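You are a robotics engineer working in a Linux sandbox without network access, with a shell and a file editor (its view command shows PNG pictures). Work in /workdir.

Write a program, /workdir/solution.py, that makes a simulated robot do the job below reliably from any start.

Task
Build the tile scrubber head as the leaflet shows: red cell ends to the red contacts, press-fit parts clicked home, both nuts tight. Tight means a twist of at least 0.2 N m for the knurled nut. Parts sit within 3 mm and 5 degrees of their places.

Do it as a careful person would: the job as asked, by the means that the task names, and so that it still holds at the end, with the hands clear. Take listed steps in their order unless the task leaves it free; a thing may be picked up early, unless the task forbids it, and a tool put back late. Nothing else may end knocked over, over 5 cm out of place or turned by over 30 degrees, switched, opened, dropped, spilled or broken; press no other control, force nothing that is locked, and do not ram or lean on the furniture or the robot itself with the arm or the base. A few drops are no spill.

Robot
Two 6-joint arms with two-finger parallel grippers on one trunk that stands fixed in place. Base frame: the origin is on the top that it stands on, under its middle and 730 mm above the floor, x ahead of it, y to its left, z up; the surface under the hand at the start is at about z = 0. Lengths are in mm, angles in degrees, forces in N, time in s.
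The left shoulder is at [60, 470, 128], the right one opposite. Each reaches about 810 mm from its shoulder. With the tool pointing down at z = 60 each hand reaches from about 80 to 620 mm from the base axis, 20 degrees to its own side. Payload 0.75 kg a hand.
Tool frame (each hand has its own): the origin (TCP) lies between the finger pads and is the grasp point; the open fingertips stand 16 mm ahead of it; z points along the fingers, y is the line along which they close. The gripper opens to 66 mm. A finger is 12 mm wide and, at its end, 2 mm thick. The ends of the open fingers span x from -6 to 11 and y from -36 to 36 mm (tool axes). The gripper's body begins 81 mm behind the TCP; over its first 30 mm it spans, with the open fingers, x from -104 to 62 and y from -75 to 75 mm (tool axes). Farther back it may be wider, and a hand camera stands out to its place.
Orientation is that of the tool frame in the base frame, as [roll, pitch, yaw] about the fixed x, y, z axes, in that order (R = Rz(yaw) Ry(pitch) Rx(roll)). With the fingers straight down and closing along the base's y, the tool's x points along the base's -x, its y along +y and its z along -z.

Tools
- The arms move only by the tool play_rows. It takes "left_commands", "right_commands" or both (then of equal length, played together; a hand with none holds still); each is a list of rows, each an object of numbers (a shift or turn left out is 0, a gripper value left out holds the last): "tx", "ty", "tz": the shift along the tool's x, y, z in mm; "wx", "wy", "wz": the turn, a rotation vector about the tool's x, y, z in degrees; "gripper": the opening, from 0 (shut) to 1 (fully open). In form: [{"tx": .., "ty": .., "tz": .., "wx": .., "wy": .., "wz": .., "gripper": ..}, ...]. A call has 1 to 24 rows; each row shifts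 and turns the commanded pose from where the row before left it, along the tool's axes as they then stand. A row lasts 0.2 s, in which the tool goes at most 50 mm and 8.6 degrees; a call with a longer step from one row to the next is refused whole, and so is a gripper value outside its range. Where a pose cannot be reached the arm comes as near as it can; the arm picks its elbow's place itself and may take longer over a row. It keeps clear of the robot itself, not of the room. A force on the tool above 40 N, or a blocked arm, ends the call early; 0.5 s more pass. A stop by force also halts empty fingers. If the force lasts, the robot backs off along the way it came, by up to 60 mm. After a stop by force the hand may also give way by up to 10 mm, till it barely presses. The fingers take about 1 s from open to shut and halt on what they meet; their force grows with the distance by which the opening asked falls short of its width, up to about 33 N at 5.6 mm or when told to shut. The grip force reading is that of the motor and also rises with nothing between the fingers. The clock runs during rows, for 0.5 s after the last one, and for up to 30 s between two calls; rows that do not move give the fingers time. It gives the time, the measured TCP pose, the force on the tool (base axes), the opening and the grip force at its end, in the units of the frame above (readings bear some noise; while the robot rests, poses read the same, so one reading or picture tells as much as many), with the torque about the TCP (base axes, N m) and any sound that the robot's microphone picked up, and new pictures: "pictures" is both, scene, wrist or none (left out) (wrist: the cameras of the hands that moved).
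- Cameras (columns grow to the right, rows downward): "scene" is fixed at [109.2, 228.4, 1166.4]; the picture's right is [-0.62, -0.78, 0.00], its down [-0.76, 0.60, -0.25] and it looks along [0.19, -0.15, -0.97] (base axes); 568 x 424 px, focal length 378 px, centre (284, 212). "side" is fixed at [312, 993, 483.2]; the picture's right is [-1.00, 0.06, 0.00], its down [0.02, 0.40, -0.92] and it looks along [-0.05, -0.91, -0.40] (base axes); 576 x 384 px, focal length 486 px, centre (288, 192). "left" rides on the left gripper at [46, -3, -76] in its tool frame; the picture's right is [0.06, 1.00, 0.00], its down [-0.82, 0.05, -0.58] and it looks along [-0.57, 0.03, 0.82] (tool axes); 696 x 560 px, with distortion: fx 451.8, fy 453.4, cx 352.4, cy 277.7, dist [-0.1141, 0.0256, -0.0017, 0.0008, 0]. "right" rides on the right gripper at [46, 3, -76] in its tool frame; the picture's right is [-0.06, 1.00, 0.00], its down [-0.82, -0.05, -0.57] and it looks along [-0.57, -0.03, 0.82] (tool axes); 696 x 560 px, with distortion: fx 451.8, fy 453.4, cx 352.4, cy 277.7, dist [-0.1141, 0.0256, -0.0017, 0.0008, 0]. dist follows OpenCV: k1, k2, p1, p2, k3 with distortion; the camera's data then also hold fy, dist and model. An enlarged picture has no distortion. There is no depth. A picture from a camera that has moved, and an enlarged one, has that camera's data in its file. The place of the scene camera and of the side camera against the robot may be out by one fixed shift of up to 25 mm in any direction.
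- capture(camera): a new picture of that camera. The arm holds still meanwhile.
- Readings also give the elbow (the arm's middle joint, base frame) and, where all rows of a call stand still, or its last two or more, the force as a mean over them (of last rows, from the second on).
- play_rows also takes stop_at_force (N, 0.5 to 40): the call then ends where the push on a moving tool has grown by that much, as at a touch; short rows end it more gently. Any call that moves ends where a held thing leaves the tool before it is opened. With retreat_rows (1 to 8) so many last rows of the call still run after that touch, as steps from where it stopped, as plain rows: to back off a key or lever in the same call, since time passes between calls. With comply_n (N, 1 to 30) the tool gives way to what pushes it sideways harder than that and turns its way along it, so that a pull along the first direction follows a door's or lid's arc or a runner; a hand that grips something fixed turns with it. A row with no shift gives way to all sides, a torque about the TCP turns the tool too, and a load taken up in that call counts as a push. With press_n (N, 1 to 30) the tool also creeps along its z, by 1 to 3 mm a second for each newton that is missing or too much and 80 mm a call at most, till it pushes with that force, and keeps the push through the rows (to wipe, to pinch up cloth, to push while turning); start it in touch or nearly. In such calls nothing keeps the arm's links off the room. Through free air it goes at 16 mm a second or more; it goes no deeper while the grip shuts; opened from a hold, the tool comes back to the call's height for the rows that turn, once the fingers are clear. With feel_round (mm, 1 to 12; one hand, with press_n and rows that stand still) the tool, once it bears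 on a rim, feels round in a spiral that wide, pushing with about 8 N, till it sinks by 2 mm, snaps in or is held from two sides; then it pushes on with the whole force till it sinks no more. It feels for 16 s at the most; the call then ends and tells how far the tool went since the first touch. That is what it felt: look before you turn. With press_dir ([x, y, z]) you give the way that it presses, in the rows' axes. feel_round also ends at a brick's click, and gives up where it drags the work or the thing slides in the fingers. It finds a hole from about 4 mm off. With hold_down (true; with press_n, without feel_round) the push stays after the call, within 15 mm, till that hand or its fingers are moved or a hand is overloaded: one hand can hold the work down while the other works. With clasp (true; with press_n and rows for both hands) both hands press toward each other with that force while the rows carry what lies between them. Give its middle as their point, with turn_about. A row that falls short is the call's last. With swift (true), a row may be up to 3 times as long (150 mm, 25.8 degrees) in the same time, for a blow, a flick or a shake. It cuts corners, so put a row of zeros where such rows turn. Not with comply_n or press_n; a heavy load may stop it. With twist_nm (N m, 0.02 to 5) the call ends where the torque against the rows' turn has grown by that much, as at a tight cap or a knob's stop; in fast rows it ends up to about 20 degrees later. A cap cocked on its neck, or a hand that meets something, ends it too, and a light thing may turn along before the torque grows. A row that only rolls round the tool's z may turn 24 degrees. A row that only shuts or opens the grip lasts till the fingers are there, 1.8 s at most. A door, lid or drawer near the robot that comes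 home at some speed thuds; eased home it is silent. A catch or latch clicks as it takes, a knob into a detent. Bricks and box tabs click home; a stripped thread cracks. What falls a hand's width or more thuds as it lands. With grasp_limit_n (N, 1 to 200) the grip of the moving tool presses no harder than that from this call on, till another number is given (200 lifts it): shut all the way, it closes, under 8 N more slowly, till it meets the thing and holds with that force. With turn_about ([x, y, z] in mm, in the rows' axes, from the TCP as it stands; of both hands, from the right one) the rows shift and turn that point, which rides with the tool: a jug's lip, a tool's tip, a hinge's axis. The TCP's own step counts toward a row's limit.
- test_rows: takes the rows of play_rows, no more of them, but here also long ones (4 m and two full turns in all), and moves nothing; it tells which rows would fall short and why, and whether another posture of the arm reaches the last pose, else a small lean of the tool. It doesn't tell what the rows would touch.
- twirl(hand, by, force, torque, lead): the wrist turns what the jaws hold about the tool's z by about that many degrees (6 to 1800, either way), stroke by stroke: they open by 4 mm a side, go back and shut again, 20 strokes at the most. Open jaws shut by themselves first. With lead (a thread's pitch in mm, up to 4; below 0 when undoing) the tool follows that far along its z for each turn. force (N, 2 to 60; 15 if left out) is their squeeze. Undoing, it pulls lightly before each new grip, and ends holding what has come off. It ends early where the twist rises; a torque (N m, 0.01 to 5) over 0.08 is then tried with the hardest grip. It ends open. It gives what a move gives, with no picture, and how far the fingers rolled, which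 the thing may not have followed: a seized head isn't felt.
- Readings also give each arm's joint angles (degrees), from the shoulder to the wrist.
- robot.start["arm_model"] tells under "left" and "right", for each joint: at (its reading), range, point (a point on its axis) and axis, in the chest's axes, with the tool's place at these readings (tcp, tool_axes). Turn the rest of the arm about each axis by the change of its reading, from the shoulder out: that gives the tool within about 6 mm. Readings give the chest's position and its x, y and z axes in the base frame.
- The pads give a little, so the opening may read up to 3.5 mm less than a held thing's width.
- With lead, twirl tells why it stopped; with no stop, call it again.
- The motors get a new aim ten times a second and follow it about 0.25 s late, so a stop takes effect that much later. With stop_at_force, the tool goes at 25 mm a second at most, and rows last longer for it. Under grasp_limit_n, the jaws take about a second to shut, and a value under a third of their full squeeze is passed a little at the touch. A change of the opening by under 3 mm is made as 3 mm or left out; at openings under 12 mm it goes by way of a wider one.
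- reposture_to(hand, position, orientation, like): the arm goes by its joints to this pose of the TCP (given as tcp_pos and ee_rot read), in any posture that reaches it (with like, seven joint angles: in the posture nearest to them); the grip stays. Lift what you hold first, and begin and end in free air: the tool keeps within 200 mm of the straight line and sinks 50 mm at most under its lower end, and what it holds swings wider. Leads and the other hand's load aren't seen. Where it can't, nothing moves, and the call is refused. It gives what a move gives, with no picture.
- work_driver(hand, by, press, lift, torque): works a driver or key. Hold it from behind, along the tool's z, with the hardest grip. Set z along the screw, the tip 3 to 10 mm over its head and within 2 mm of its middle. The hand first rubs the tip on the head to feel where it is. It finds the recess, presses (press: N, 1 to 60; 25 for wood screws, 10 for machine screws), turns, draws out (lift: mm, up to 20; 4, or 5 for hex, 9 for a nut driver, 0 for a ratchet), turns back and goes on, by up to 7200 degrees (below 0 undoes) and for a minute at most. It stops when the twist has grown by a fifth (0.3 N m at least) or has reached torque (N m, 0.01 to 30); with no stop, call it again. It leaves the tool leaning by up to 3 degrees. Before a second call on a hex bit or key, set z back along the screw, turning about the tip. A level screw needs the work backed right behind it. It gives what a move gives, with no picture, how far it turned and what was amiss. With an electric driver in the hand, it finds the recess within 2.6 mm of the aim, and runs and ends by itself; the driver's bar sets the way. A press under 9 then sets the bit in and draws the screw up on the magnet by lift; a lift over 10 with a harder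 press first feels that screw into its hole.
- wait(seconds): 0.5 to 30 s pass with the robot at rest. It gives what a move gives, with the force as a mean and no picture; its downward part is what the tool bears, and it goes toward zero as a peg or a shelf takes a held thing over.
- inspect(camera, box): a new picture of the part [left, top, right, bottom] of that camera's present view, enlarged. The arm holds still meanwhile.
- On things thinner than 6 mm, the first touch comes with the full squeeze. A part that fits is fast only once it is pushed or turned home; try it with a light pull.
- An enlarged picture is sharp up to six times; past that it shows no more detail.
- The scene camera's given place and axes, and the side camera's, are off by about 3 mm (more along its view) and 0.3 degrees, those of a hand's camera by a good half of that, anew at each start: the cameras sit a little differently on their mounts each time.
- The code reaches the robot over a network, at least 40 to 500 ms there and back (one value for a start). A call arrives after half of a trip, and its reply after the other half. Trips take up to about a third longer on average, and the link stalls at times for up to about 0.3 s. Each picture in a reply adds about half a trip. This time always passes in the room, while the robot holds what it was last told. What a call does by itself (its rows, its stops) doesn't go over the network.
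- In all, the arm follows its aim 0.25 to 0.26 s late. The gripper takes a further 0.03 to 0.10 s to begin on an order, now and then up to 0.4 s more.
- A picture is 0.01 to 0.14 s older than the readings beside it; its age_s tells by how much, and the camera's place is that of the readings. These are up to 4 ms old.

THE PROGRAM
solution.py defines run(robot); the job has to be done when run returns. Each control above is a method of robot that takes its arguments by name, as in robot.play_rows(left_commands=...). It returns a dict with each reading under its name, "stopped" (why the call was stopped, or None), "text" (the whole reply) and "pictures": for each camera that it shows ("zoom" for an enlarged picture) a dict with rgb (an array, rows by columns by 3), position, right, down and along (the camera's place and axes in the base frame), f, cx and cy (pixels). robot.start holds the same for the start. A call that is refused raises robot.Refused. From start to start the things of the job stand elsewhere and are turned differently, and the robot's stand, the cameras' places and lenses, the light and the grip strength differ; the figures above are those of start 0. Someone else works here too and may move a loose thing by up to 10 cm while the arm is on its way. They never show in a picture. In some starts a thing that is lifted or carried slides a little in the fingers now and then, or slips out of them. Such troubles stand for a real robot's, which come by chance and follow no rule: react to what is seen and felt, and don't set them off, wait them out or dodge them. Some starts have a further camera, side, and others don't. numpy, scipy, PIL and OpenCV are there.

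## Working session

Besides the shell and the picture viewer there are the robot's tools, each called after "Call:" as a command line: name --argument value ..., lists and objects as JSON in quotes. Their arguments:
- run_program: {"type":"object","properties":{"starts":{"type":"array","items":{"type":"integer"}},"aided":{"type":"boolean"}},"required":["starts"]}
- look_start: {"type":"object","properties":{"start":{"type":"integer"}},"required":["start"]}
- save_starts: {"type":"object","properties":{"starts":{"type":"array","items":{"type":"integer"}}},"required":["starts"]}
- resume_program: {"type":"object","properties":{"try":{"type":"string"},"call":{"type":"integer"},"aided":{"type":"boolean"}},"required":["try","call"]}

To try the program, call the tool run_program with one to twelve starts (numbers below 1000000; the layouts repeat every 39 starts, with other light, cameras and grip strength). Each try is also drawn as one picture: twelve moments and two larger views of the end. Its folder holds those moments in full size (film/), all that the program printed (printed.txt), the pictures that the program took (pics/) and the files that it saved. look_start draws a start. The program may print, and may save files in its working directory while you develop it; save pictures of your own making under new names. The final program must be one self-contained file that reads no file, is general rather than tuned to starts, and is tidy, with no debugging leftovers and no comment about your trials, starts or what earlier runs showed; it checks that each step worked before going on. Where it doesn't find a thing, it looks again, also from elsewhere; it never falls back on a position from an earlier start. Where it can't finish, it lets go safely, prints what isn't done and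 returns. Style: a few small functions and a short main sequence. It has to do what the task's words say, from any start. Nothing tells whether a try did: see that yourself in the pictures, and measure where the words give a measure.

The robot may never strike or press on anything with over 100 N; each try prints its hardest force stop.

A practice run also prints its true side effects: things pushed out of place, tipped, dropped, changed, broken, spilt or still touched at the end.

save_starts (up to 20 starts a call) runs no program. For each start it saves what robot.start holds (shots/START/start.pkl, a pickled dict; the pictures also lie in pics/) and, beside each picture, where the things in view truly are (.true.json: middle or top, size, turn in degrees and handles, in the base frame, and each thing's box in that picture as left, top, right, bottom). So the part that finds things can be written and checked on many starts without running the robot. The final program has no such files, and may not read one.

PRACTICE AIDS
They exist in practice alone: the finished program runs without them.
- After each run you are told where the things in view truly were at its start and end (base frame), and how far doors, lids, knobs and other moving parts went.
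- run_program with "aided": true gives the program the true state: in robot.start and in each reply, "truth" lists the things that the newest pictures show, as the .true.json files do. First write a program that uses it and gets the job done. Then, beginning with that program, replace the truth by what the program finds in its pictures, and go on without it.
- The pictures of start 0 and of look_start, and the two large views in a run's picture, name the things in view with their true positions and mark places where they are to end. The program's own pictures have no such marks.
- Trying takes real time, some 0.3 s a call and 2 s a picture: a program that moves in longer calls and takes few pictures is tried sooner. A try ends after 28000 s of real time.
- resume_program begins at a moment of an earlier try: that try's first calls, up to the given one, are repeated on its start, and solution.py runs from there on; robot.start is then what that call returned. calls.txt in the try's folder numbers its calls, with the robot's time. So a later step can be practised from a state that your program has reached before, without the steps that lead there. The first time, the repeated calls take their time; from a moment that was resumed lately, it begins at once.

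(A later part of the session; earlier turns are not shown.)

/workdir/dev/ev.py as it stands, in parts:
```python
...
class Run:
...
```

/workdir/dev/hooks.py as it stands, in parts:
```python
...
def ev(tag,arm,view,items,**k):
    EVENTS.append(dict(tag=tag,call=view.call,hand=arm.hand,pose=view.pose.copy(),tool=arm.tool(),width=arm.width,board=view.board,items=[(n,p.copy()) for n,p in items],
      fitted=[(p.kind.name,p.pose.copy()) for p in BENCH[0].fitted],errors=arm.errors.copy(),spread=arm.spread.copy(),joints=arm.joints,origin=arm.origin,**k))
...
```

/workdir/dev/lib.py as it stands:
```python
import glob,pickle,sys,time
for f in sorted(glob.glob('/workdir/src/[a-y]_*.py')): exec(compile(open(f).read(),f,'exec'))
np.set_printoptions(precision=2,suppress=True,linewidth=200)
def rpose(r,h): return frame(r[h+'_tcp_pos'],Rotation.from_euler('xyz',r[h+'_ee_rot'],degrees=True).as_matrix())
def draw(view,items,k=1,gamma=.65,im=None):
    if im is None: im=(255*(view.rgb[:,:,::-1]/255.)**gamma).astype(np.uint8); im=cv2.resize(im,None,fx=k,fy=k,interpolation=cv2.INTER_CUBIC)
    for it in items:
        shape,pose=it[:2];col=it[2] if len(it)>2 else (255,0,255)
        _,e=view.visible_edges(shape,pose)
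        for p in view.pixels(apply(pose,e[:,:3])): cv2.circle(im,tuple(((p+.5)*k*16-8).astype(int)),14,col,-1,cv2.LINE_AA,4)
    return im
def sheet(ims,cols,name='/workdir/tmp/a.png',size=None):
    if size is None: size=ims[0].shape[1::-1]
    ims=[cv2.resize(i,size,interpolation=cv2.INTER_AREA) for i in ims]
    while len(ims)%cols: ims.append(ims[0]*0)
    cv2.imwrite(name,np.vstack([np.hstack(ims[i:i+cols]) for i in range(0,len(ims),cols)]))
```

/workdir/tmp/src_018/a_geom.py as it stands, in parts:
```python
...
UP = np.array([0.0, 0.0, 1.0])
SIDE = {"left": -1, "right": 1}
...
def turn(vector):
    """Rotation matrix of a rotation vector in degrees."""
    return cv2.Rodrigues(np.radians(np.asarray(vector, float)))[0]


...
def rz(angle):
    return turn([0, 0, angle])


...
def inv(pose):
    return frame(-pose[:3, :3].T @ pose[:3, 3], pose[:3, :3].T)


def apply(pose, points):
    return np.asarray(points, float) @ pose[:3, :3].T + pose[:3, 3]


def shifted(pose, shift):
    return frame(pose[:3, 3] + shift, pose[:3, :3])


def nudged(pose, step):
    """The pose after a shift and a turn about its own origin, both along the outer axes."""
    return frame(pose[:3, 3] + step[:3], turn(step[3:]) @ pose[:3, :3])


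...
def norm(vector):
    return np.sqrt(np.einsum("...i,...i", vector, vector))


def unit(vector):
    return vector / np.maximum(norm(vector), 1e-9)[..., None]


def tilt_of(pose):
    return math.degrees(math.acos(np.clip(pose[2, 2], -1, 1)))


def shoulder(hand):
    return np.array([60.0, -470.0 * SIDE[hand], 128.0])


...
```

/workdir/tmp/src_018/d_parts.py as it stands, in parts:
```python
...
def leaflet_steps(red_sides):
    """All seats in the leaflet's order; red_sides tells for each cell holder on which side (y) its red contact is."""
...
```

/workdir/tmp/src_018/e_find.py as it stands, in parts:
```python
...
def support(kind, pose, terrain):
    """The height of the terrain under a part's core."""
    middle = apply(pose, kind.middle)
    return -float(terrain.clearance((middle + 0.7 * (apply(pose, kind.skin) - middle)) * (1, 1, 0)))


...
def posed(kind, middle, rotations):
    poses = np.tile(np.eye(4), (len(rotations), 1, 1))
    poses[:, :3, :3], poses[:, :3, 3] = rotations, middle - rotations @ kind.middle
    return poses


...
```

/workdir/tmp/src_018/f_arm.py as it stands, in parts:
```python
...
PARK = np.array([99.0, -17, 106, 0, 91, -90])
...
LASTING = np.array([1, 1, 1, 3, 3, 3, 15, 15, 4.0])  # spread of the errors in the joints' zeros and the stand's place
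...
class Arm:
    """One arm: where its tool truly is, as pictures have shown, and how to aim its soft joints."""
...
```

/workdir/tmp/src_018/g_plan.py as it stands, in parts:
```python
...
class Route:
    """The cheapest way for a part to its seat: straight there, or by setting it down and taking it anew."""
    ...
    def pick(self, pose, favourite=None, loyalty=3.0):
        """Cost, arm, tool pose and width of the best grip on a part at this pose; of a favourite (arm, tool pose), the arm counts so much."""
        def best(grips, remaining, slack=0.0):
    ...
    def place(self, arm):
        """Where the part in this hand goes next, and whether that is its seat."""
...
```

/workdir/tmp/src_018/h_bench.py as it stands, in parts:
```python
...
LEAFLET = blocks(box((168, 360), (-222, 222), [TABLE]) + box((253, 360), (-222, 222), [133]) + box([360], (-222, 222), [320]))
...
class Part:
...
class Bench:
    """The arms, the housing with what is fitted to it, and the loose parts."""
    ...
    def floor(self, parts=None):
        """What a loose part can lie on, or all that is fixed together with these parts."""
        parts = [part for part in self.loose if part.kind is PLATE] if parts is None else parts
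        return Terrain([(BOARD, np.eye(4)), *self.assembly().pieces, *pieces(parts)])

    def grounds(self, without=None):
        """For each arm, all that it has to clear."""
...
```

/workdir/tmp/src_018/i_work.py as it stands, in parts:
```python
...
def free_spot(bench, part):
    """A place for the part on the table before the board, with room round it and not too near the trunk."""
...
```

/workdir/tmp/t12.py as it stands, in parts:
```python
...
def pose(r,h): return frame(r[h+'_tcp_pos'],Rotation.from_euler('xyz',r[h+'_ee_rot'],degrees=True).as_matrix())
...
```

```bash
cd /workdir; cat tmp/o1.txt tmp/o2.txt | cut -c1-150 | head -80
```

```text
20 336 None first s0.29 e8 v-1 best#3 s0.44 e33 v16 vs used [-0.9 -1.4  0.5]
20 338 None first s0.34 e11 v7 best#3 s0.41 e29 v8 vs used [-1.1 -1.6  0.8]
20 343 None first s0.29 e6 v-4 best#3 s0.42 e33 v12 vs used [-1.3 -1.7  1.1]
20 345 None first s0.40 e26 v7 best#1 s0.41 e33 v15 vs used [-1.1 -1.5  0.8]
20 347 None first s0.35 e18 v7 best#1 s0.40 e32 v10 vs used [-1.3 -1.7  1.2]
20 349 None first s0.38 e21 v7 best#1 s0.40 e29 v9 vs used [-0.7 -1.5  0.3]
20 401 None first s0.43 e28 v10 best#1 s0.45 e38 v14 vs used [-1.  -1.5  1. ]
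20 417 None first s0.43 e33 v24 best#6 s0.42 e33 v26 vs used [-0.9  0.1  1.1]
20 426 None first s0.35 e16 v9 best#1 s0.39 e35 v17 vs used [-1.1 -1.7  0.9]
20 453 driving disc first s0.56 e60 v56 best#2 s0.61 e81 v71 vs used [ 0.5  0.9 -1.4]
21 50 fuse first s0.58 e213 v208 best#4 s0.73 e305 v288 vs used [ 3.  -1.8  2.8]
21 51 fuse first s0.57 e229 v226 best#6 s0.74 e330 v247 vs used [ 3.2 -1.5  2.2]
21 52 fuse first s0.57 e219 v217 best#5 s0.74 e323 v241 vs used [ 3.1 -1.5  2.2]
21 53 fuse first s0.58 e204 v203 best#5 s0.75 e298 v216 vs used [ 3.2 -1.5  2.1]
21 54 fuse first s0.59 e210 v209 best#1 s0.75 e305 v211 vs used [ 3.1 -1.5  2.1]
21 55 fuse first s0.59 e203 v201 best#5 s0.75 e296 v211 vs used [ 3.2 -1.5  2.1]
23 318 None first s0.45 e68 v64 best#4 s0.54 e107 v99 vs used [ 0.4 -0.6  1.5]
23 336 None first s0.55 e43 v41 best#0 s0.55 e43 v41 vs used [-0.6 -1.   1. ]
23 349 None first s0.61 e49 v43 best#3 s0.61 e49 v44 vs used [ 0.8  0.2 -1.3]
23 363 None first s0.61 e55 v51 best#5 s0.64 e58 v53 vs used [ 0.7  0.2 -1.1]
23 438 None first s0.48 e129 v127 best#1 s0.48 e129 v127 vs used [0.1 1.2 0.3]
23 451 None first s0.42 e105 v104 best#4 s0.44 e114 v110 vs used [0.1 0.7 1.6]
23 477 None first s0.42 e164 v152 best#0 s0.42 e164 v152 vs used [ 0.4  1.1 -1.7]
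24 444 None first s0.07 e-32 v-35 best#5 s0.08 e-30 v-34 vs used [ 5.6 -2.7  0.2]
24 462 None first s0.52 e40 v37 best#2 s0.64 e58 v39 vs used [ 1.5  2.6 -2.3]
24 480 None first s0.21 e-22 v-33 best#1 s0.35 e47 v35 vs used [ 4.  -6.5  3. ]
24 532 brush ring first s0.42 e45 v43 best#3 s0.44 e49 v44 vs used [-0.6  1.  -0.2]
26 456 None first s0.33 e78 v73 best#4 s0.34 e83 v77 vs used [-0.  -0.6  1.2]
26 469 None first s0.35 e65 v53 best#1 s0.37 e78 v60 vs used [-0.8  0.  -1.1]
27 480 None first s0.54 e44 v39 best#6 s0.55 e44 v39 vs used [-1.  -0.1  1.4]
29 302 None first s0.57 e211 v195 best#4 s0.64 e257 v246 vs used [-0.9  0.   1. ]
29 412 None first s0.71 e125 v119 best#0 s0.71 e125 v119 vs used [ 0.2  0.9 -0.8]
30 544 None first s0.62 e55 v41 best#2 s0.62 e57 v43 vs used [ 0.8 -0.2 -1.2]
30 589 None first s0.38 e68 v62 best#2 s0.46 e106 v76 vs used [-0.3 -1.3  1.6]
```

```bash
cd /workdir; awk '$1>=405 && $1<=500' runs/018_start24/trace.txt | grep -v "stroke from" | cut -c1-190 | head -150
```

```text
 405  983.1   roll 7 J6 -80.2 tip [55.  -3.3 68.5] w25.4 M 0.13 F [-8.2, 5.4, 0.0] 33.3
 406  984.1   roll 20 J6 -99.8 tip [54.6 -2.3 68.1] w25.4 M 0.10 F [9.9, -15.5, 11.4] 32.5
 407  987.4   roll -189 J6 88.1 tip [62.   1.6 70.4] w35.4 M -0.05 F [-14.9, 15.4, -4.4] 0.1
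 407  987.4   register True s0.78 e59 [-0.  -0.3 -0.6 -0.  -0.  -0. ]
 407  987.4   SEEN s0.72 e72 [ 1.8 -0.6 -6.3 -0.7  0.1  0. ]
 408  989.2   dip 3.3 push 0 went [ 0.4 -0.4 -1.6] F [ 5.8 -8.9 10.1]
 409  990.6   roll 0 J6 88.1 tip [62.   1.5 68.4] w25.9 M -0.01 F [-16.6, 18.6, -1.5] 32.8
 410  991.7   roll 20 J6 69.0 tip [62.6  0.8 69.1] w25.9 M 0.07 F [-4.8, 5.6, 0.7] 33.2
 411  992.7   roll 20 J6 48.7 tip [62.5 -0.9 69.7] w25.7 M 0.07 F [-3.6, 3.3, 0.0] 32.7
 412  993.8   roll 20 J6 29.1 tip [61.9 -1.8 70.1] w25.3 M 0.10 F [-5.7, 4.8, 0.2] 32.5
 413  995.0   roll 20 J6 8.6 tip [60.7 -3.3 70.2] w24.6 M 0.09 F [0.3, -2.8, 0.5] 32.4
 414  996.0   roll 20 J6 -10.8 tip [59.4 -4.2 70.7] w24.6 M 0.11 F [-5.2, 3.6, -0.8] 33.8
 415  997.1   roll 20 J6 -31.0 tip [57.9 -4.1 70.5] w25.0 M 0.16 F [-4.3, 0.7, -0.9] 33.0
 416  998.1   roll 7 J6 -38.0 tip [57.4 -4.  70.4] w25.1 M 0.13 F [-8.7, 7.1, 0.4] 32.9
 417  999.1   roll 20 J6 -57.8 tip [55.9 -4.2 70. ] w25.3 M 0.15 F [9.5, -16.2, 10.8] 33.4
 418 1000.1   roll 20 J6 -78.1 tip [55.1 -3.5 69.6] w25.4 M 0.11 F [7.5, -13.0, 10.4] 33.5
 419 1001.2   roll 20 J6 -98.0 tip [54.4 -2.9 69. ] w25.4 M 0.12 F [0.6, -5.2, 6.9] 33.3
 420 1004.4   roll -187 J6 87.6 tip [ 46.3 -10.9  69.1] w35.5 M -0.16 F [-0.7, -9.2, 4.7] 1.1
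 420 1004.4   register True s0.48 e45 [-2.3  0.  -3.9  0.2  0.7  0.2]
 420 1004.4   UNSEEN s0.13 e-23 [ 0.6 -1.3 -5.6 -0.8  1.   0. ]
 424 1013.3   dip 5.0 push 0 went [ 0.5 -0.3  0.3] F [-15.7  16.6  -0.2]
 425 1015.2   dip 5.2 push 0 went [ 0.8 -0.1 -0. ] F [-6.4  6.4  3.6]
 426 1017.0   roll 0 J6 88.6 tip [60.5  3.9 76.8] w0.0 M -0.17 F [3.5, -5.5, 11.5] 28.6
 426 1017.0 SETBACK in tighten the fingers slipped off the nut
 427 1020.4   let go 8 w8.0
 442 1033.2 survey origin [398.   -0.7  17. ] missing [] inside [] scene moved [ 0. -0.  0.  0.  0.  0.]
 442 1033.2 PART 12 knurled nut cpu 117
 444 1051.5   register True s0.50 e56 [-6.   3.2  0.1 -0.1  0.2  0.2]
 444 1051.5   UNSEEN s0.14 e-19 [-0.6  1.8 -7.4 -1.4 -1.2 -0. ]
 446 1056.0   dip 3.5 push 0 went [ 0.3 -0.3 -0.1] F [-16.3  19.2   2.5]
 447 1057.6   roll 0 J6 89.4 tip [64.6 -0.3 70.9] w25.3 M 0.07 F [15.6, -17.5, 8.7] 33.3
 448 1058.6   roll 20 J6 70.9 tip [66.6 -2.7 72.2] w25.2 M 0.28 F [3.6, -6.0, -0.6] 32.5
 449 1059.7   roll 7 J6 63.7 tip [66.7 -3.9 73.5] w25.1 M 0.22 F [-3.4, 4.0, -8.2] 33.4
 450 1060.7   roll 7 J6 56.4 tip [66.7 -4.7 75.1] w25.0 M 0.23 F [-1.9, 1.3, -4.6] 33.1
 451 1061.7   roll 7 J6 49.5 tip [66.4 -5.9 76.1] w24.7 M 0.20 F [9.0, -11.8, 0.2] 33.0
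 452 1062.7   roll 7 J6 42.6 tip [66.3 -7.  76.5] w24.5 M 0.28 F [10.2, -14.5, 0.3] 32.5
 453 1064.7   roll -48 J6 89.0 tip [65.5  2.7 69.1] w34.2 M -0.03 F [0.2, 1.2, 0.8] 0.0
 453 1064.7   register True s0.58 e32 [ 0.3 -0.9  0.6 -0.1 -0.1 -0.1]
 453 1064.7   UNSEEN s0.14 e-17 [ 0.2 -1.3 -6.9  0.1 -0.8 -0. ]
 457 1072.6   dip 2.9 push 0 went [ 0.1 -0.2 -0.1] F [ 0.5 -0.4 10.2]
 458 1074.0   roll 0 J6 89.3 tip [65.2 -0.6 69.6] w25.1 M 0.04 F [8.1, -9.2, 2.3] 32.8
 459 1075.0   roll 20 J6 71.0 tip [67.6 -2.9 70.5] w24.6 M 0.31 F [6.1, -6.3, -0.1] 32.7
 460 1076.1   roll 7 J6 63.6 tip [68.  -4.2 71. ] w24.5 M 0.36 F [9.9, -12.7, 0.3] 33.0
 461 1077.2   roll 7 J6 56.8 tip [68.2 -4.6 73.5] w24.2 M 0.39 F [5.4, -6.1, -2.3] 33.2
 462 1080.2   let go 43 w43.3
 462 1080.2   register True s0.65 e38 [ 0.4 -0.2  0.4 -0.2  0.   0.2]
 462 1080.2   UNSEEN s0.13 e-20 [-0.2 -0.3 -4.2  0.4 -0.2  0. ]
 462 1080.2 SETBACK in screw_down the nut is not seen to sit on the plate
 463 1084.3   let go 51 w51.4
 478 1097.2 survey origin [398.   -0.7  17. ] missing [] inside [] scene moved [ 5.  -1.1  0.   0.  -0.  -0.3]
 478 1097.2 PART 12 knurled nut cpu 124
 480 1113.3   register True s0.62 e152 [-4.8  8.5 -0.8 -0.1 -0.1  0.1]
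 480 1113.3   SEEN s0.68 e57 [ 0.6 -0.3 -5.4  0.3  0.3 -0. ]
 482 1117.5   dip 2.9 push 0 went [-0.  -0.1 -0. ] F [-3.9 -4.2  6.6]
 483 1119.2   roll 0 J6 -94.1 tip [53.2  3.8 68.9] w25.4 M -0.01 F [1.2, 1.4, 1.7] 33.0
 484 1120.2   roll 20 J6 -75.2 tip [54.5  5.2 69.7] w25.4 M 0.11 F [6.3, 6.3, 0.6] 32.7
 485 1121.2   roll 20 J6 -55.0 tip [56.2  4.9 72. ] w25.3 M 0.11 F [-12.9, -15.4, -8.3] 32.7
 486 1122.3   roll 20 J6 -34.8 tip [58.4  4.4 72.5] w24.8 M 0.09 F [-1.0, -3.1, -3.5] 33.1
 487 1123.3   roll 20 J6 -14.9 tip [60.4  3.4 72.8] w24.2 M 0.04 F [11.1, 11.3, 2.1] 33.2
 488 1124.5   roll 20 J6 5.4 tip [61.3  1.8 72.4] w24.1 M 0.12 F [-4.8, -9.3, -7.2] 32.8
 489 1125.5   roll 20 J6 24.2 tip [62.2  0.4 71.9] w24.7 M 0.32 F [11.5, 8.2, 4.4] 33.4
 490 1126.6   roll 7 J6 30.8 tip [62.  -0.2 71.7] w25.0 M 0.44 F [6.9, 2.9, 1.9] 33.3
 491 1129.4   roll -127 J6 -94.0 tip [52.2  5.1 70. ] w35.0 M 0.01 F [3.9, 5.6, 2.3] 0.1
 491 1129.4   register True s0.59 e117 [-0.7 -0.1 -0.1 -0.1 -0.1 -0.2]
 491 1129.4   SEEN s0.69 e64 [ 0.8 -1.1 -5.8 -0.5 -0.8  0. ]
 493 1133.4   dip 2.6 push 0 went [-0.1 -0.1 -0.1] F [-17.  -22.1   1.4]
 494 1135.0   roll 0 J6 -94.5 tip [52.9  2.8 69.4] w25.4 M -0.02 F [-2.6, -3.8, 0.0] 32.7
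 495 1136.2   roll 20 J6 -76.6 tip [52.5  6.1 70.1] w25.7 M 0.49 F [0.6, 2.0, -0.9] 32.9
 496 1139.3   let go 43 w42.7
 496 1139.3   register True s0.61 e140 [-0.2  0.8 -0.7 -0.  -0.1  0.2]
 496 1139.3   SEEN s0.67 e62 [ 0.4 -0.5 -6.1  0.4 -0.  -0. ]
 496 1139.3 PART 13 driving disc cpu 126
 498 1148.9   sight driving disc True T m1.50 s0.64 tilt 0 [ -68.7 -216.1    8.1] moved [-0.1  7.2  0.1] turned 0 arm [-0.4  0.5 -0.9  0.1  0.1 -0. ]
 498 1148.9  grip right w40 tooltilt 23 q [ 50.  22.  99. -12.  77. 142.]
 499 1151.6   sight driving disc True  m1.41 s0.53 tilt 0 [ -69.1 -216.7    8.1] moved [-0.4 -0.6 -0. ] turned -0 arm [-0.3  0.3 -0.5  0.1  0.1 -0. ]
 500 1153.0   fingers 50 -> 49.7 tip [ -67.8 -217.4   19.1]
```

```bash
cd /workdir; python3 dev/ev.py 018:24:407,420,444,453,462,480 full; cat tmp/o1.txt tmp/o2.txt | tail -3
```

```text
29 412 None first s0.71 e125 v119 best#0 s0.71 e125 v119 vs used [ 0.2  0.9 -0.8]
30 544 None first s0.62 e55 v41 best#2 s0.62 e57 v43 vs used [ 0.8 -0.2 -1.2]
30 589 None first s0.38 e68 v62 best#2 s0.46 e106 v76 vs used [-0.3 -1.3  1.6]
```

View /workdir/tmp/a.png

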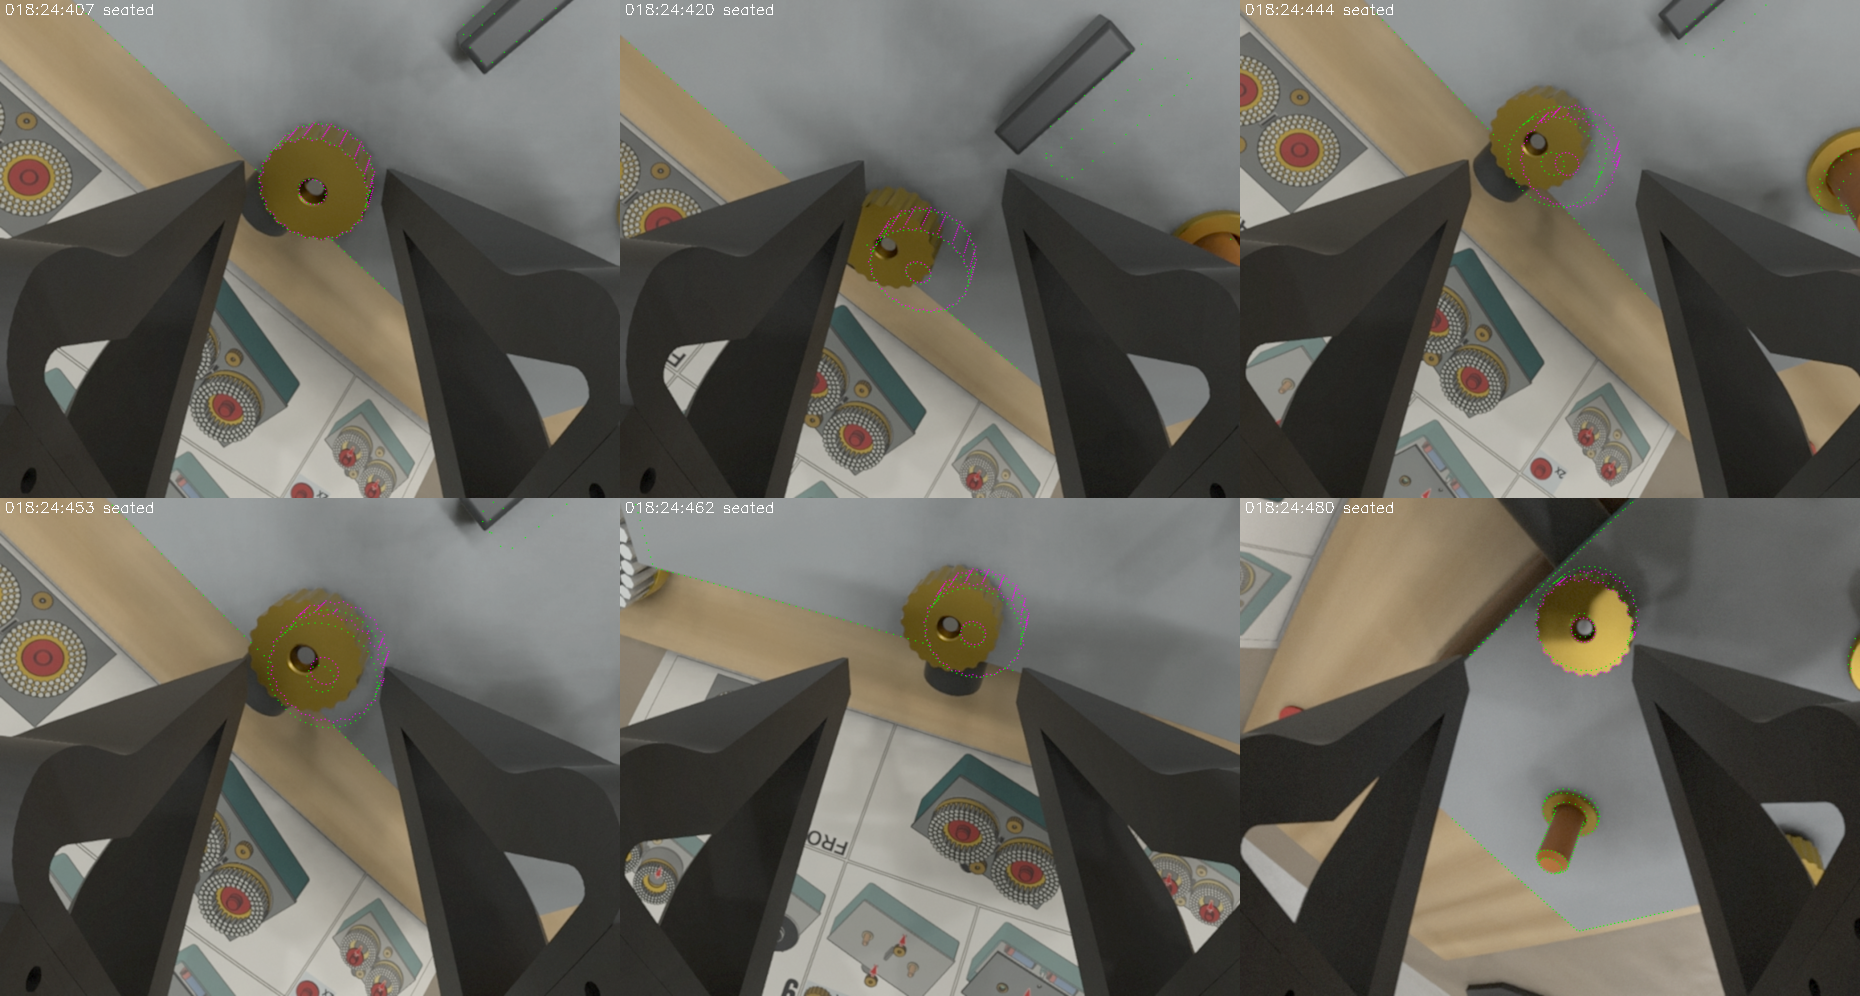

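```bash
cd /workdir; cat tmp/j.py; python3 tmp/j.py 018:24 left 405 427 | cut -c1-200; awk '$1>=488 && $1<=500' runs/018_start22/trace.txt | cut -c1-230 | head -40
```

```text
import sys
__name__='x'
exec(open('/workdir/dev/ev.py').read())
R=Run(sys.argv[1]);hand=sys.argv[2]
for c in range(int(sys.argv[3]),int(sys.argv[4])+1):
    name,kw,rep=R.calls[c-1][:3]
    rows=kw.get(hand+'_commands') or []
    q=np.array(rep[hand+'_joint angles']) if hand+'_joint angles' in rep else None
    print(c,name,len(rows),'t',rep['time'],'q',q,'pos',rep[hand+'_tcp_pos'],'F',rep[hand+'_contact_force'],'w',rep[hand+'_gripper_width'],(rep['stopped'] or '')[:30], '|', [l for l in rep['text'].split('\n') if 'reach' in l or 'short' in l or 'slow' in l][:2])
405 play_rows 1 t 983.1 q [ 50.5  46.2   0.   44.   -1.1  76.2 -80.2] pos [447.1, 5.4, 98.1] F [-8.2, 5.4, 0.0] w 25.4  | []
406 play_rows 1 t 984.1 q [ 50.5  45.9   0.   44.5  -1.1  76.  -99.8] pos [446.7, 6.4, 97.7] F [9.9, -15.5, 11.4] w 25.4  | []
407 play_rows 11 t 987.4 q [49.9 45.9  0.  44.3 -1.6 75.8 88. ] pos [453.9, 10.3, 100.0] F [-14.9, 15.4, -4.4] w 35.4  | []
408 play_rows 3 t 989.2 q [49.9 46.1  0.  44.1 -1.6 75.8 88.1] pos [454.3, 9.9, 98.3] F [5.8, -8.9, 10.1] w 35.6  | []
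409 play_rows 2 t 990.6 q [49.9 46.2  0.  44.  -1.6 76.1 88.1] pos [453.9, 10.4, 98.5] F [-16.6, 18.6, -1.5] w 25.9  | []
410 play_rows 1 t 991.7 q [49.9 46.2  0.  43.7 -1.5 76.  68.9] pos [454.5, 9.6, 98.9] F [-4.8, 5.6, 0.7] w 25.9  | []
411 play_rows 1 t 992.7 q [49.9 46.2  0.  43.7 -1.4 75.7 48.7] pos [454.4, 7.9, 99.3] F [-3.6, 3.3, 0.0] w 25.7  | []
412 play_rows 1 t 993.8 q [50.1 46.3  0.  43.6 -1.3 75.6 29.1] pos [453.8, 7.0, 99.7] F [-5.7, 4.8, 0.2] w 25.3  | []
413 play_rows 1 t 995.0 q [50.3 46.2  0.  43.7 -1.4 75.5  8.5] pos [452.5, 5.5, 99.7] F [0.3, -2.8, 0.5] w 24.6  | []
414 play_rows 1 t 996.0 q [ 50.3  46.2   0.   43.6  -1.2  75.7 -10.8] pos [451.3, 4.7, 100.2] F [-5.2, 3.6, -0.8] w 24.6  | []
415 play_rows 1 t 997.1 q [ 50.4  46.3   0.   43.5  -1.   76.  -31. ] pos [449.9, 4.8, 100.0] F [-4.3, 0.7, -0.9] w 25.0  | []
416 play_rows 1 t 998.1 q [ 50.4  46.3   0.   43.5  -1.   76.1 -38. ] pos [449.4, 4.8, 100.0] F [-8.7, 7.1, 0.4] w 25.1  | []
417 play_rows 1 t 999.1 q [ 50.5  46.3   0.   43.5  -0.9  76.3 -57.8] pos [448.0, 4.6, 99.6] F [9.5, -16.2, 10.8] w 25.3  | []
418 play_rows 1 t 1000.1 q [ 50.5  46.3   0.   43.6  -1.   76.5 -78.2] pos [447.2, 5.2, 99.2] F [7.5, -13.0, 10.4] w 25.4  | []
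419 play_rows 1 t 1001.2 q [ 50.5  46.2   0.   43.7  -1.1  76.7 -98. ] pos [446.6, 5.8, 98.6] F [0.6, -5.2, 6.9] w 25.4  | []
420 play_rows 11 t 1004.4 q [51.4 46.   0.  44.1 -0.5 76.  87.5] pos [438.5, -2.0, 98.7] F [-0.7, -9.2, 4.7] w 35.5  | []
421 play_rows 6 t 1007.5 q [51.2 46.5  0.  43.2 -0.5 75.9 88.9] pos [442.7, -3.0, 99.3] F [-18.7, 13.2, -2.4] w 35.8  | []
422 play_rows 6 t 1009.5 q [49.7 46.4  0.  42.7 -1.2 76.2 89.2] pos [456.9, 8.4, 103.0] F [13.5, -17.5, 12.7] w 35.8  | []
423 play_rows 6 t 1011.5 q [49.7 46.7  0.  42.1 -1.3 77.3 89.1] pos [455.7, 9.5, 103.4] F [-15.0, 19.2, -1.9] w 35.6  | []
424 play_rows 4 t 1013.3 q [49.7 46.9  0.  41.7 -1.3 77.5 89.1] pos [456.0, 9.2, 103.4] F [-15.7, 16.6, -0.2] w 35.4  | []
425 play_rows 4 t 1015.2 q [49.7 46.7  0.  42.1 -1.3 77.  89.1] pos [456.6, 9.1, 103.1] F [-6.4, 6.4, 3.6] w 35.4  | []
426 play_rows 2 t 1017.0 q [49.7 45.6  0.  43.2 -1.2 77.5 88.6] pos [453.5, 12.6, 107.9] F [3.5, -5.5, 11.5] w 0.0  | []
427 play_rows 12 t 1020.4 q [49.6 41.8  0.  43.7 -1.1 77.2 88.5] pos [453.6, 13.5, 145.0] F [11.7, -15.0, 0.9] w 8.0  | []
 488 1319.6   roll 20 J6 -13.9 tip [56.6  2.2 69.8] w24.6 M 0.02 F [-5.6, -9.3, 0.9] 33.2
 489 1320.8   roll 20 J6 5.3 tip [56.9  1.7 70. ] w24.4 M 0.15 F [5.1, 4.3, 0.9] 32.7
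 490 1322.1   roll 7 J6 12.8 tip [57.   1.5 69.9] w24.4 M 0.18 F [9.5, 11.9, 4.4] 32.5
 491 1323.2   roll 7 J6 19.8 tip [57.1  1.3 69.8] w24.6 M 0.12 F [13.6, 15.0, 5.4] 32.4
 492 1324.4   roll 20 J6 39.2 tip [57.1  0.8 69.8] w25.1 M 0.19 F [-1.5, -2.7, 0.2] 32.7
 493 1325.7   roll 7 J6 46.8 tip [57.1  0.6 69.6] w25.3 M 0.17 F [3.9, 4.1, 1.3] 32.9
 494 1326.9   roll 7 J6 53.9 tip [57.   0.3 69.6] w25.3 M 0.09 F [-10.7, -16.8, -6.9] 32.8
 495 1328.1   roll 20 J6 73.7 tip [56.7 -0.1 69.4] w25.5 M 0.07 F [-6.6, -11.4, -4.8] 33.4
 496 1329.2   roll 20 J6 93.5 tip [56.4 -0.4 69.2] w25.5 M 0.09 F [-4.8, -7.2, -0.1] 32.5
 497 1332.1 STOPPED stopped in row 9 (right hand): the arm was blocked (hand on something outside); the comman
 497 1332.1 SETBACK in roll stopped in row 9 (right hand): the arm was blocked (hand on something outside); the comman
 498 1336.2   let go 43 w42.8
```

```bash
cd /workdir; awk '$1>=444 && $1<=480' runs/018_start30/trace.txt | cut -c1-190 | head -70; echo; awk '$1>=532 && $1<=566' runs/018_start24/trace.txt | cut -c1-190 | grep -v stroke | head -60
```

```text
 444 1152.2   fingers 36 -> 36.0 tip [-208.7  -65.6   10.6]
 446 1155.5   stroke from [ 0.1  1.5 -1.3] to [ 0.4  1.1 -1.3] [ 0.2 -0.1  0.1]
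 447 1156.6   fingers 0 -> 24.2 tip [-207.8  -64.7  -10.1]
 448 1159.1   let go None w24.2
 448 1159.1   hold s0.76 e48 slid [-0.1  0.1 -0.1 -0.1 -0.8 -0.1] at [-215.   -66.1   12.5] ax [50.2 27.7] F [-1.7  1.5 -8.7] w24.2
 448 1159.1   flipped e33 
 448 1159.1  place SEAT tooltilt 46 q [  59.   33.   78.  -46.   45. -108.]
 450 1166.5   register True s0.60 e69 [ 0.9 -1.1  0.8 -0.1 -0.2 -0. ]
 450 1166.5   hold s0.82 e49 slid [ 0.5 -0.  -0.3  0.1  1.6  0.1] at [56.3 -0.4 85.8] ax [-2.   1.4] F [-1.3  1.3  2.8] w24.2
 450 1166.5   off [ 0.1 -0.2  9.9]
 450 1166.5  lined up h 9.9
 451 1169.9   dip 16.8 push 2 went [ -0.2   0.6 -12. ] F [-4.2  8.9  5.3]
 451 1169.9   register True s0.65 e71 [ 0.  -0.3  0.9 -0.  -0.1 -0. ]
 451 1169.9   hold s0.77 e46 slid [ 0.1 -0.  -0.1  0.1  0.1  0.1] at [56.   0.2 74.7] ax [-1.7  0.4] F [-4.2  8.9  5.3] w24.2
 451 1169.9   off [-0.2  0.3 -1.2]
 452 1174.1   wiggle
 452 1174.1   register True s0.67 e75 [ 0.3 -0.9  0.8 -0.1 -0.1 -0.2]
 452 1174.1   hold s0.76 e45 slid [ 0.4 -0.   0.   0.1  1.2  0.1] at [56.7 -0.1 71.1] ax [-1.4  0.4] F [-6.4 14.4  1.5] w24.3
 452 1174.1   off [ 0.5 -0.  -4.9]
 453 1175.8   register True s0.67 e75 [ 0.1 -0.6  0.6 -0.1 -0.1 -0.1]
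 453 1175.8   hold s0.74 e42 slid [ 0.2  0.   0.  -0.   1.1 -0. ] at [56.6 -0.3 71.3] ax [-1.3  0.7] F [-7.5 13.7  4.6] w24.2
 453 1175.8   off [ 0.4 -0.2  2.2]
 454 1180.0   wiggle
 454 1180.0   register True s0.70 e82 [ 0.1 -0.6  0.6 -0.1 -0.1 -0.1]
 454 1180.0   hold s0.73 e41 slid [ 0.3 -0.2  0.2  0.5  1.3  0.4] at [56.6 -0.2 71.5] ax [-1.7 -0. ] F [-2.6  9.3  4.1] w24.1
 454 1180.0   off [ 0.4 -0.2  2.4]
 455 1181.8   register True s0.70 e84 [ 0.1 -0.5  0.5 -0.1 -0.1 -0.1]
 455 1181.8   hold s0.70 e38 slid [ 0.3 -0.1  0.   0.4  1.5  0.4] at [56.7 -0.2 71.6] ax [-2.  -0.1] F [-6.1 11.9  2.8] w24.1
 455 1181.8   off [ 0.5 -0.2  2.6]
 456 1186.0   wiggle
 456 1186.0   register True s0.72 e93 [ 0.2 -0.6  0.8 -0.1 -0.1 -0.1]
 456 1186.0   hold s0.73 e38 slid [ 0.5 -0.   0.2  0.2  2.4  0.2] at [56.9 -0.3 71.9] ax [-2.8  0.3] F [-3.6  9.3  7. ] w24.1
 456 1186.0   off [ 0.5 -0.2  2.9]
 457 1189.4   let go 31 w31.1
 457 1189.4   register True s0.72 e99 [ 0.2 -0.7  1.  -0.1 -0.1 -0.1]
 457 1189.4   SEEN s0.80 e59 [ 0.9 -0.6  3.4 -1.2 -2.5  0. ]
 457 1189.4 SETBACK in insert the part did not stay in its seat
 458 1193.3   let go 39 w39.1
 472 1200.8 survey origin [392.8   4.7  17. ] missing [] inside ['knurled nut'] scene moved [-1.   2.3  0.  -0.   0.  -0. ]
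 472 1200.8 PART 12 knurled nut cpu 221
 474 1213.7 overlook [56.  0. 76.] 190 left
 474 1213.7   register True s0.66 e264 [ 1.5 -2.5 -0.4 -0.1  0.   0.1]
 474 1213.7   SEEN s0.69 e73 [ 0.9 -0.6  0.1  0.9  1.1 -0. ]
 475 1219.0   register True s0.72 e74 [ 0.2  0.1 -0.5  0.   0.   0. ]
 475 1219.0   SEEN s0.73 e72 [ 1.6 -0.2 -0.5 -0.8 -0.1 -0. ]
 476 1221.0   stroke from [-0.8 -2.  14.2] to [-0.5 -0.2  0.5] [-0.1 -0.1  0.1]
 477 1224.9   roll 180 J6 -90.3 tip [57.8 -1.7 73.2] w25.8 M 0.06 F [9.3, -15.5, 8.1] 11.9
 478 1228.0   roll -180 J6 88.9 tip [61.4  1.3 72.9] w34.8 M -0.00 F [-4.0, 4.1, -1.2] 0.1
 478 1228.0   register True s0.71 e63 [ 0.1  0.1 -0.8  0.1  0.   0. ]
 478 1228.0   SEEN s0.72 e70 [ 1.8 -0.1 -1.3 -0.8 -0.2 -0. ]
 479 1229.9   dip 2.5 push 0 went [-0.7  0.7 -4. ] F [-18.2  19.1  -3.4]
 480 1233.4   roll 180 J6 -90.1 tip [59.1 -1.5 70.1] w25.8 M 0.04 F [-11.8, 11.4, -3.6] 13.1

 532 1250.6   wiggle
 532 1250.6   register True s0.43 e50 [ 0.4 -0.5  0.2 -0.   0.  -0.1]
 532 1250.6   hold s0.42 e34 slid [-0.4  0.1  0.2 -0.1 -0.7 -0. ] at [ 0.3 59.9 74.3] ax [0.9 0.2] F [16.4 26.3  6.9] w22.3
 532 1250.6   off [ 0.5  0.  -7.4]
 533 1255.1   let go 29 w29.2
 533 1255.1   register True s0.51 e106 [ 0.   0.2 -0.4  0.1  0.1  0. ]
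 533 1255.1   SEEN s0.44 e65 [ 0.2 -0.3  2.3 -1.1  0.1  0. ]
 533 1255.1 PART 16 brush ring cpu 143
 535 1264.1   sight brush ring True T m1.40 s0.52 tilt 0 [ 126.3 -381.5   14.7] moved [-1.3  9.2  0.2] turned 0 arm [-0.9 -0.2 -2.5 -0.1  0.4  0. ]
 535 1264.1  grip right w22 tooltilt 7 q [ 15.  31.  79.   0.  77. -18.]
 536 1268.6   sight brush ring True  m1.09 s0.54 tilt 0 [ 126.4 -381.2   14.7] moved [0.1 0.4 0. ] turned 0 arm [-0.8  0.2 -2.1  0.   0.3 -0. ]
 537 1270.1   fingers 32 -> 32.0 tip [ 104.1 -342.9   31.6]
 539 1273.1   fingers 0 -> 22.3 tip [ 105.2 -344.5   17.1]
 540 1275.7   let go None w22.3
 540 1275.7   hold s0.59 e63 slid [-0.3  0.3 -1.4 -0.6  0.3 -0.1] at [ 125.4 -381.4   21.5] ax [ 1.2 -0.2] F [-0.8  0.5 -9. ] w22.3
 540 1275.7  place SEAT tooltilt 7 q [ 55.  40.  51.  -1.  96. -24.]
 541 1280.0   register True s0.59 e197 [ 0.5  0.3 -0.3  0.1 -0.1 -0.1]
 541 1280.0   hold s0.66 e72 slid [-0.1  0.3 -0.5 -0.2  0.4 -0. ] at [  2.4 -58.2  97.7] ax [-0.7 -1.3] F [-2.2 -5.2  1. ] w22.2
 541 1280.0   off [ 2.2  1.5 16.1]
 542 1282.5   register True s0.58 e130 [-0.1  0.1  0.1 -0.  -0.  -0. ]
 542 1282.5   hold s0.65 e70 slid [-0.  -0.1  0.3  0.2 -0.1  0. ] at [ -0.1 -60.7  84.1] ax [-0.2 -0.4] F [4.9 7.2 6.2] w22.2
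 542 1282.5   off [-0.1 -0.8  2.5]
 542 1282.5  lined up h 2.5
 543 1285.3   dip 10.5 push 2 went [ -0.7   0.3 -10.3] F [-1.3 -1.7  5.4]
 543 1285.3   register True s0.51 e104 [-0.  -0.  -0.2 -0.1 -0.  -0. ]
 543 1285.3   hold s0.59 e54 slid [-0.3  0.  -0.1 -0.1 -1.5  0. ] at [ -1.2 -60.6  73.3] ax [ 0.2 -1. ] F [-1.3 -1.7  5.4] w22.2
 543 1285.3   off [-1.1 -0.8 -8.3]
 544 1289.5   let go 29 w29.2
 544 1289.5   register True s0.54 e170 [ 0.3 -0.2 -0.  -0.  -0.1 -0. ]
 544 1289.5   UNSEEN s0.32 e13 [-0.4 -0.9  1.3 -2.9  2.   0. ]
 544 1289.5 SETBACK in insert the part did not stay in its seat
 545 1295.3   let go 37 w37.2
 559 1304.7 survey origin [398.   -0.7  17. ] missing [] inside ['brush ring'] scene moved [ 0.  0. -0.  0.  0.  0.]
 559 1304.7 PART 16 brush ring cpu 151
 561 1317.5 overlook [  0.  -60.   81.7] 190 right
 561 1317.5   register True s0.61 e385 [ 1.3  1.4 -2.2 -0.2 -0.3  0.2]
 561 1317.5   SEEN s0.53 e185 [-0.2 -0.   0.5  0.9 -0.5 -0. ]
 561 1317.5 PART 17 brush lock cpu 153
 564 1331.3   sight brush lock True T m2.32 s0.73 tilt 0 [-42.  163.7   8.1] moved [-0.6  2.1  0.1] turned 0 arm [-0.   0.2 -0.8  0.1  0.  -0. ]
 564 1331.3  grip left w21 tooltilt 0 q [ 46.  22.  97.  -1.  61. -30.]
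 565 1334.3   sight brush lock True  m1.95 s0.63 tilt 0 [-41.7 163.7   8.1] moved [ 0.3  0.  -0. ] turned 0 arm [ 0.1 -0.1 -0.2 -0.  -0.  -0. ]
 566 1335.8   fingers 31 -> 31.0 tip [-43.2 162.7  18.5]
```

```bash
cd /workdir; cat > dev/mc.py <<'E'
"""planner Monte Carlo: mc.py seatidx[,..] n [v]"""
__name__='x'
exec(open('/workdir/dev/ev.py').read())
R=Run('018:25')
def bench_for(origin,idx,rng):
    b=Bench.__new__(Bench);b.arms=[];b.origin=np.array(origin,float);b.loose=[];b.seats=leaflet_steps([rng.choice([-1,1]),rng.choice([-1,1])])
    for s in b.seats[:idx]: s.part=Part(s.kind,s.pose)
    b.leaflet=LEAFLET,np.eye(4)
    for h in SIDE:
        a=Arm.__new__(Arm);a.hand=h;a.side=SIDE[h];a.errors=np.r_[rng.normal(0,1,9)*LASTING*[.8,.8,.8,.8,.8,.8,.2,.2,.5],np.zeros(6)];a.origin=b.origin;a.joints=PARK;a.mount=R.mounts[h];a.load=None;a.width=66;b.arms.append(a)
    return b
def lay(kind,xy,rot,b):
    p=posed(kind,np.r_[xy,0],rot[None])[0];return shifted(p,(support(kind,p,b.floor())-apply(p,kind.corners)[:,2].min())*UP)
def flat_of(kind,pose,b):
    up=pose[2,:3];best=None
    for rest in kind.rests:
        across=rest[2,:2]*np.sign(rest[2,:2]@up[:2]) if kind.boxy else unit(up[:2])*norm(rest[2,:2]);own=np.r_[across,rest[2,2]]
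        if best is None or own@up>best@up: best=own
    return turn(np.degrees(np.cross(pose[:3,:3]@best,UP)))@pose[:3,:3]
def trial(b,seat,part,rng,routes):
    log=[];total=0
    for attempt in range(3):
        route=make_route(b,seat,part,routes)
        for k in range(5):
            cost,arm,tool,width=route.pick(part.pose)
            if not np.isfinite(cost): log.append('NOPICK');return log
            arm.hold=inv(nudged(tool,rng.normal(0,1,6)*[1,1,1,1.5,1.5,1.5]))@part.pose;arm.width=width-1
            try: placing,final=route.place(arm)
            except Setback: log.append('%s%.0f NOPLACE'%(arm.hand[0],180-tilt_of(tool)));break
            log.append('%s%.0f(w%.0f c%.0f)>%s%.0f'%(arm.hand[0],180-tilt_of(tool),width,cost,'SEAT' if final else 'T%.0f/'%tilt_of(placing),180-tilt_of(placing@inv(arm.hold))))
            if final: return log
            part.pose=lay(part.kind,apply(placing,part.kind.middle)[:2]+rng.normal(0,3.5,2),rz(rng.normal(0,4))@flat_of(part.kind,placing,b),b)
    return log
def make_route(b,seat,part,routes):
    spot=free_spot(b,part);key=np.array(spot).tobytes()
    if key not in routes: routes[key]=Route(seat,b.grounds(part),spot)
    routes[key].used=[]
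    return routes[key]
if sys.argv[0].endswith('mc.py'):
  for idx in map(int,sys.argv[1].split(',')):
    rng=np.random.default_rng(idx);tally=collections.defaultdict(collections.Counter);t=time.time()
    for origin in [(395,5,17),(395,-45,17),(345,-45,17),(345,5,17)]:
        b=bench_for(origin,idx,rng);seat=b.seats[idx];kind=seat.kind;routes={}
        for n in range(int(sys.argv[2])):
            for ri,rest in enumerate(kind.rests):
                xy=np.array([rng.uniform(-145,145),rng.choice([-1,1])*rng.uniform(150+kind.radius,425)])
                if rng.random()<.25: xy[1]=np.sign(xy[1])*rng.uniform(475,520)
                if norm(xy+origin[:2]-shoulder('left')[:2])<170 or norm(xy+origin[:2]-shoulder('right')[:2])<170 or (xy[0]>130 and xy[1]>300): continue
                part=Part(kind,lay(kind,xy,rz(rng.uniform(0,360))@rest,b));b.loose=[part];p0=part.middle
                log=trial(b,seat,part,rng,routes);ok='SEAT' in log[-1]
                tally[ri][len(log) if ok else 'FAIL']+=1;tally[ri]['np']+=sum('NOPLACE' in l for l in log)
                if 'v' in sys.argv and (not ok or len(log)>4) or 'vv' in sys.argv: print(origin[:2],ri,p0.round(),' '.join(log)[:230])
    print(kind.name,{k:dict(v) for k,v in tally.items()},'%.0fs'%(time.time()-t),flush=True)
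E
(timeout 500 python3 dev/mc.py 0,1,7 6 v > tmp/o1.txt 2>&1 &  timeout 500 python3 dev/mc.py 2,5,8,11,12,17 5 v > tmp/o2.txt 2>&1; wait); cat tmp/o1.txt tmp/o2.txt | cut -c1-260 | head -90
```

```text
(345, 5) 3 [-104. -506.   -4.] r15(w14 c54)>T180/15 r53(w14 c46)>T90/36 r22(w26 c28)>T90/22 r37(w14 c18)>T0/51 l7(w14 c0)>SEAT7
fuse {0: {2: 5, 'np': 0, 1: 18}, 1: {3: 2, 'np': 0, 2: 15, 1: 7}, 2: {3: 4, 'np': 0, 2: 12, 1: 6}, 3: {3: 14, 'np': 0, 2: 7, 5: 1, 4: 2}} 54s
control module {0: {1: 18, 'np': 0, 2: 5}, 1: {1: 9, 'np': 0, 2: 13, 3: 1}, 2: {2: 11, 'np': 0, 1: 11, 3: 2}, 3: {3: 12, 'np': 0, 2: 9, 4: 2}} 20s
(345, 5) 1 [-120.  287.   10.] NOPICK
(345, 5) 2 [-113.  374.    8.] NOPICK
(345, 5) 1 [-70. 352.  10.] NOPICK
(345, 5) 2 [ 81. 209.   8.] NOPICK
(345, 5) 2 [-124.  176.    8.] NOPICK
(345, 5) 2 [-102.  297.    8.] NOPICK
(345, 5) 2 [ -89. -377.    8.] NOPICK
pinion {0: {1: 23, 'np': 0}, 1: {2: 13, 'np': 0, 1: 7, 3: 1, 'FAIL': 2}, 2: {2: 13, 'np': 0, 4: 3, 3: 2, 'FAIL': 5}} 42s

motor {0: {1: 20, 'np': 0}, 1: {1: 7, 'np': 0, 2: 10, 3: 2}} 48s
idler gear {0: {1: 20, 'np': 0}, 1: {2: 5, 'np': 1, 1: 13, 3: 1}, 2: {2: 20, 'np': 0}} 23s
drive gear {0: {1: 19, 'np': 0}, 1: {2: 8, 'np': 0, 1: 10, 3: 2}} 9s
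knurled nut {0: {1: 20, 'np': 0}, 1: {1: 15, 'np': 0, 2: 5}, 2: {2: 19, 'np': 0, 3: 1}} 19s
knurled nut {0: {1: 19, 'np': 0}, 1: {1: 11, 'np': 0, 2: 9}, 2: {2: 19, 'np': 0, 3: 1}} 20s
(395, 5) 1 [ 142. -505.   -9.] NOPICK
(395, 5) 1 [ -46. -330.    8.] NOPICK
(395, 5) 1 [-37. 337.   8.] NOPICK
(395, 5) 1 [  4. 180.   8.] NOPICK
(395, 5) 1 [ 13. 216.   8.] NOPICK
(395, -45) 1 [ -27. -293.    8.] NOPICK
(395, -45) 1 [ -2. 373.   8.] NOPICK
(395, -45) 1 [ -81. -188.    8.] NOPICK
(395, -45) 1 [ 87. 273.   8.] NOPICK
(345, -45) 1 [ -67. -219.    8.] NOPICK
(345, -45) 1 [ -31. -510.   -9.] NOPICK
(345, -45) 1 [  59. -214.    8.] NOPICK
(345, -45) 1 [-39. 381.   8.] NOPICK
(345, 5) 1 [-70. 480.  -9.] NOPICK
(345, 5) 1 [ 69. 481.  -9.] NOPICK
(345, 5) 1 [  22. -377.    8.] NOPICK
(345, 5) 1 [-104. -335.    8.] NOPICK
(345, 5) 1 [-31. 204.   8.] NOPICK
brush lock {0: {1: 20, 'np': 0}, 1: {'FAIL': 18, 'np': 0}} 8s
```

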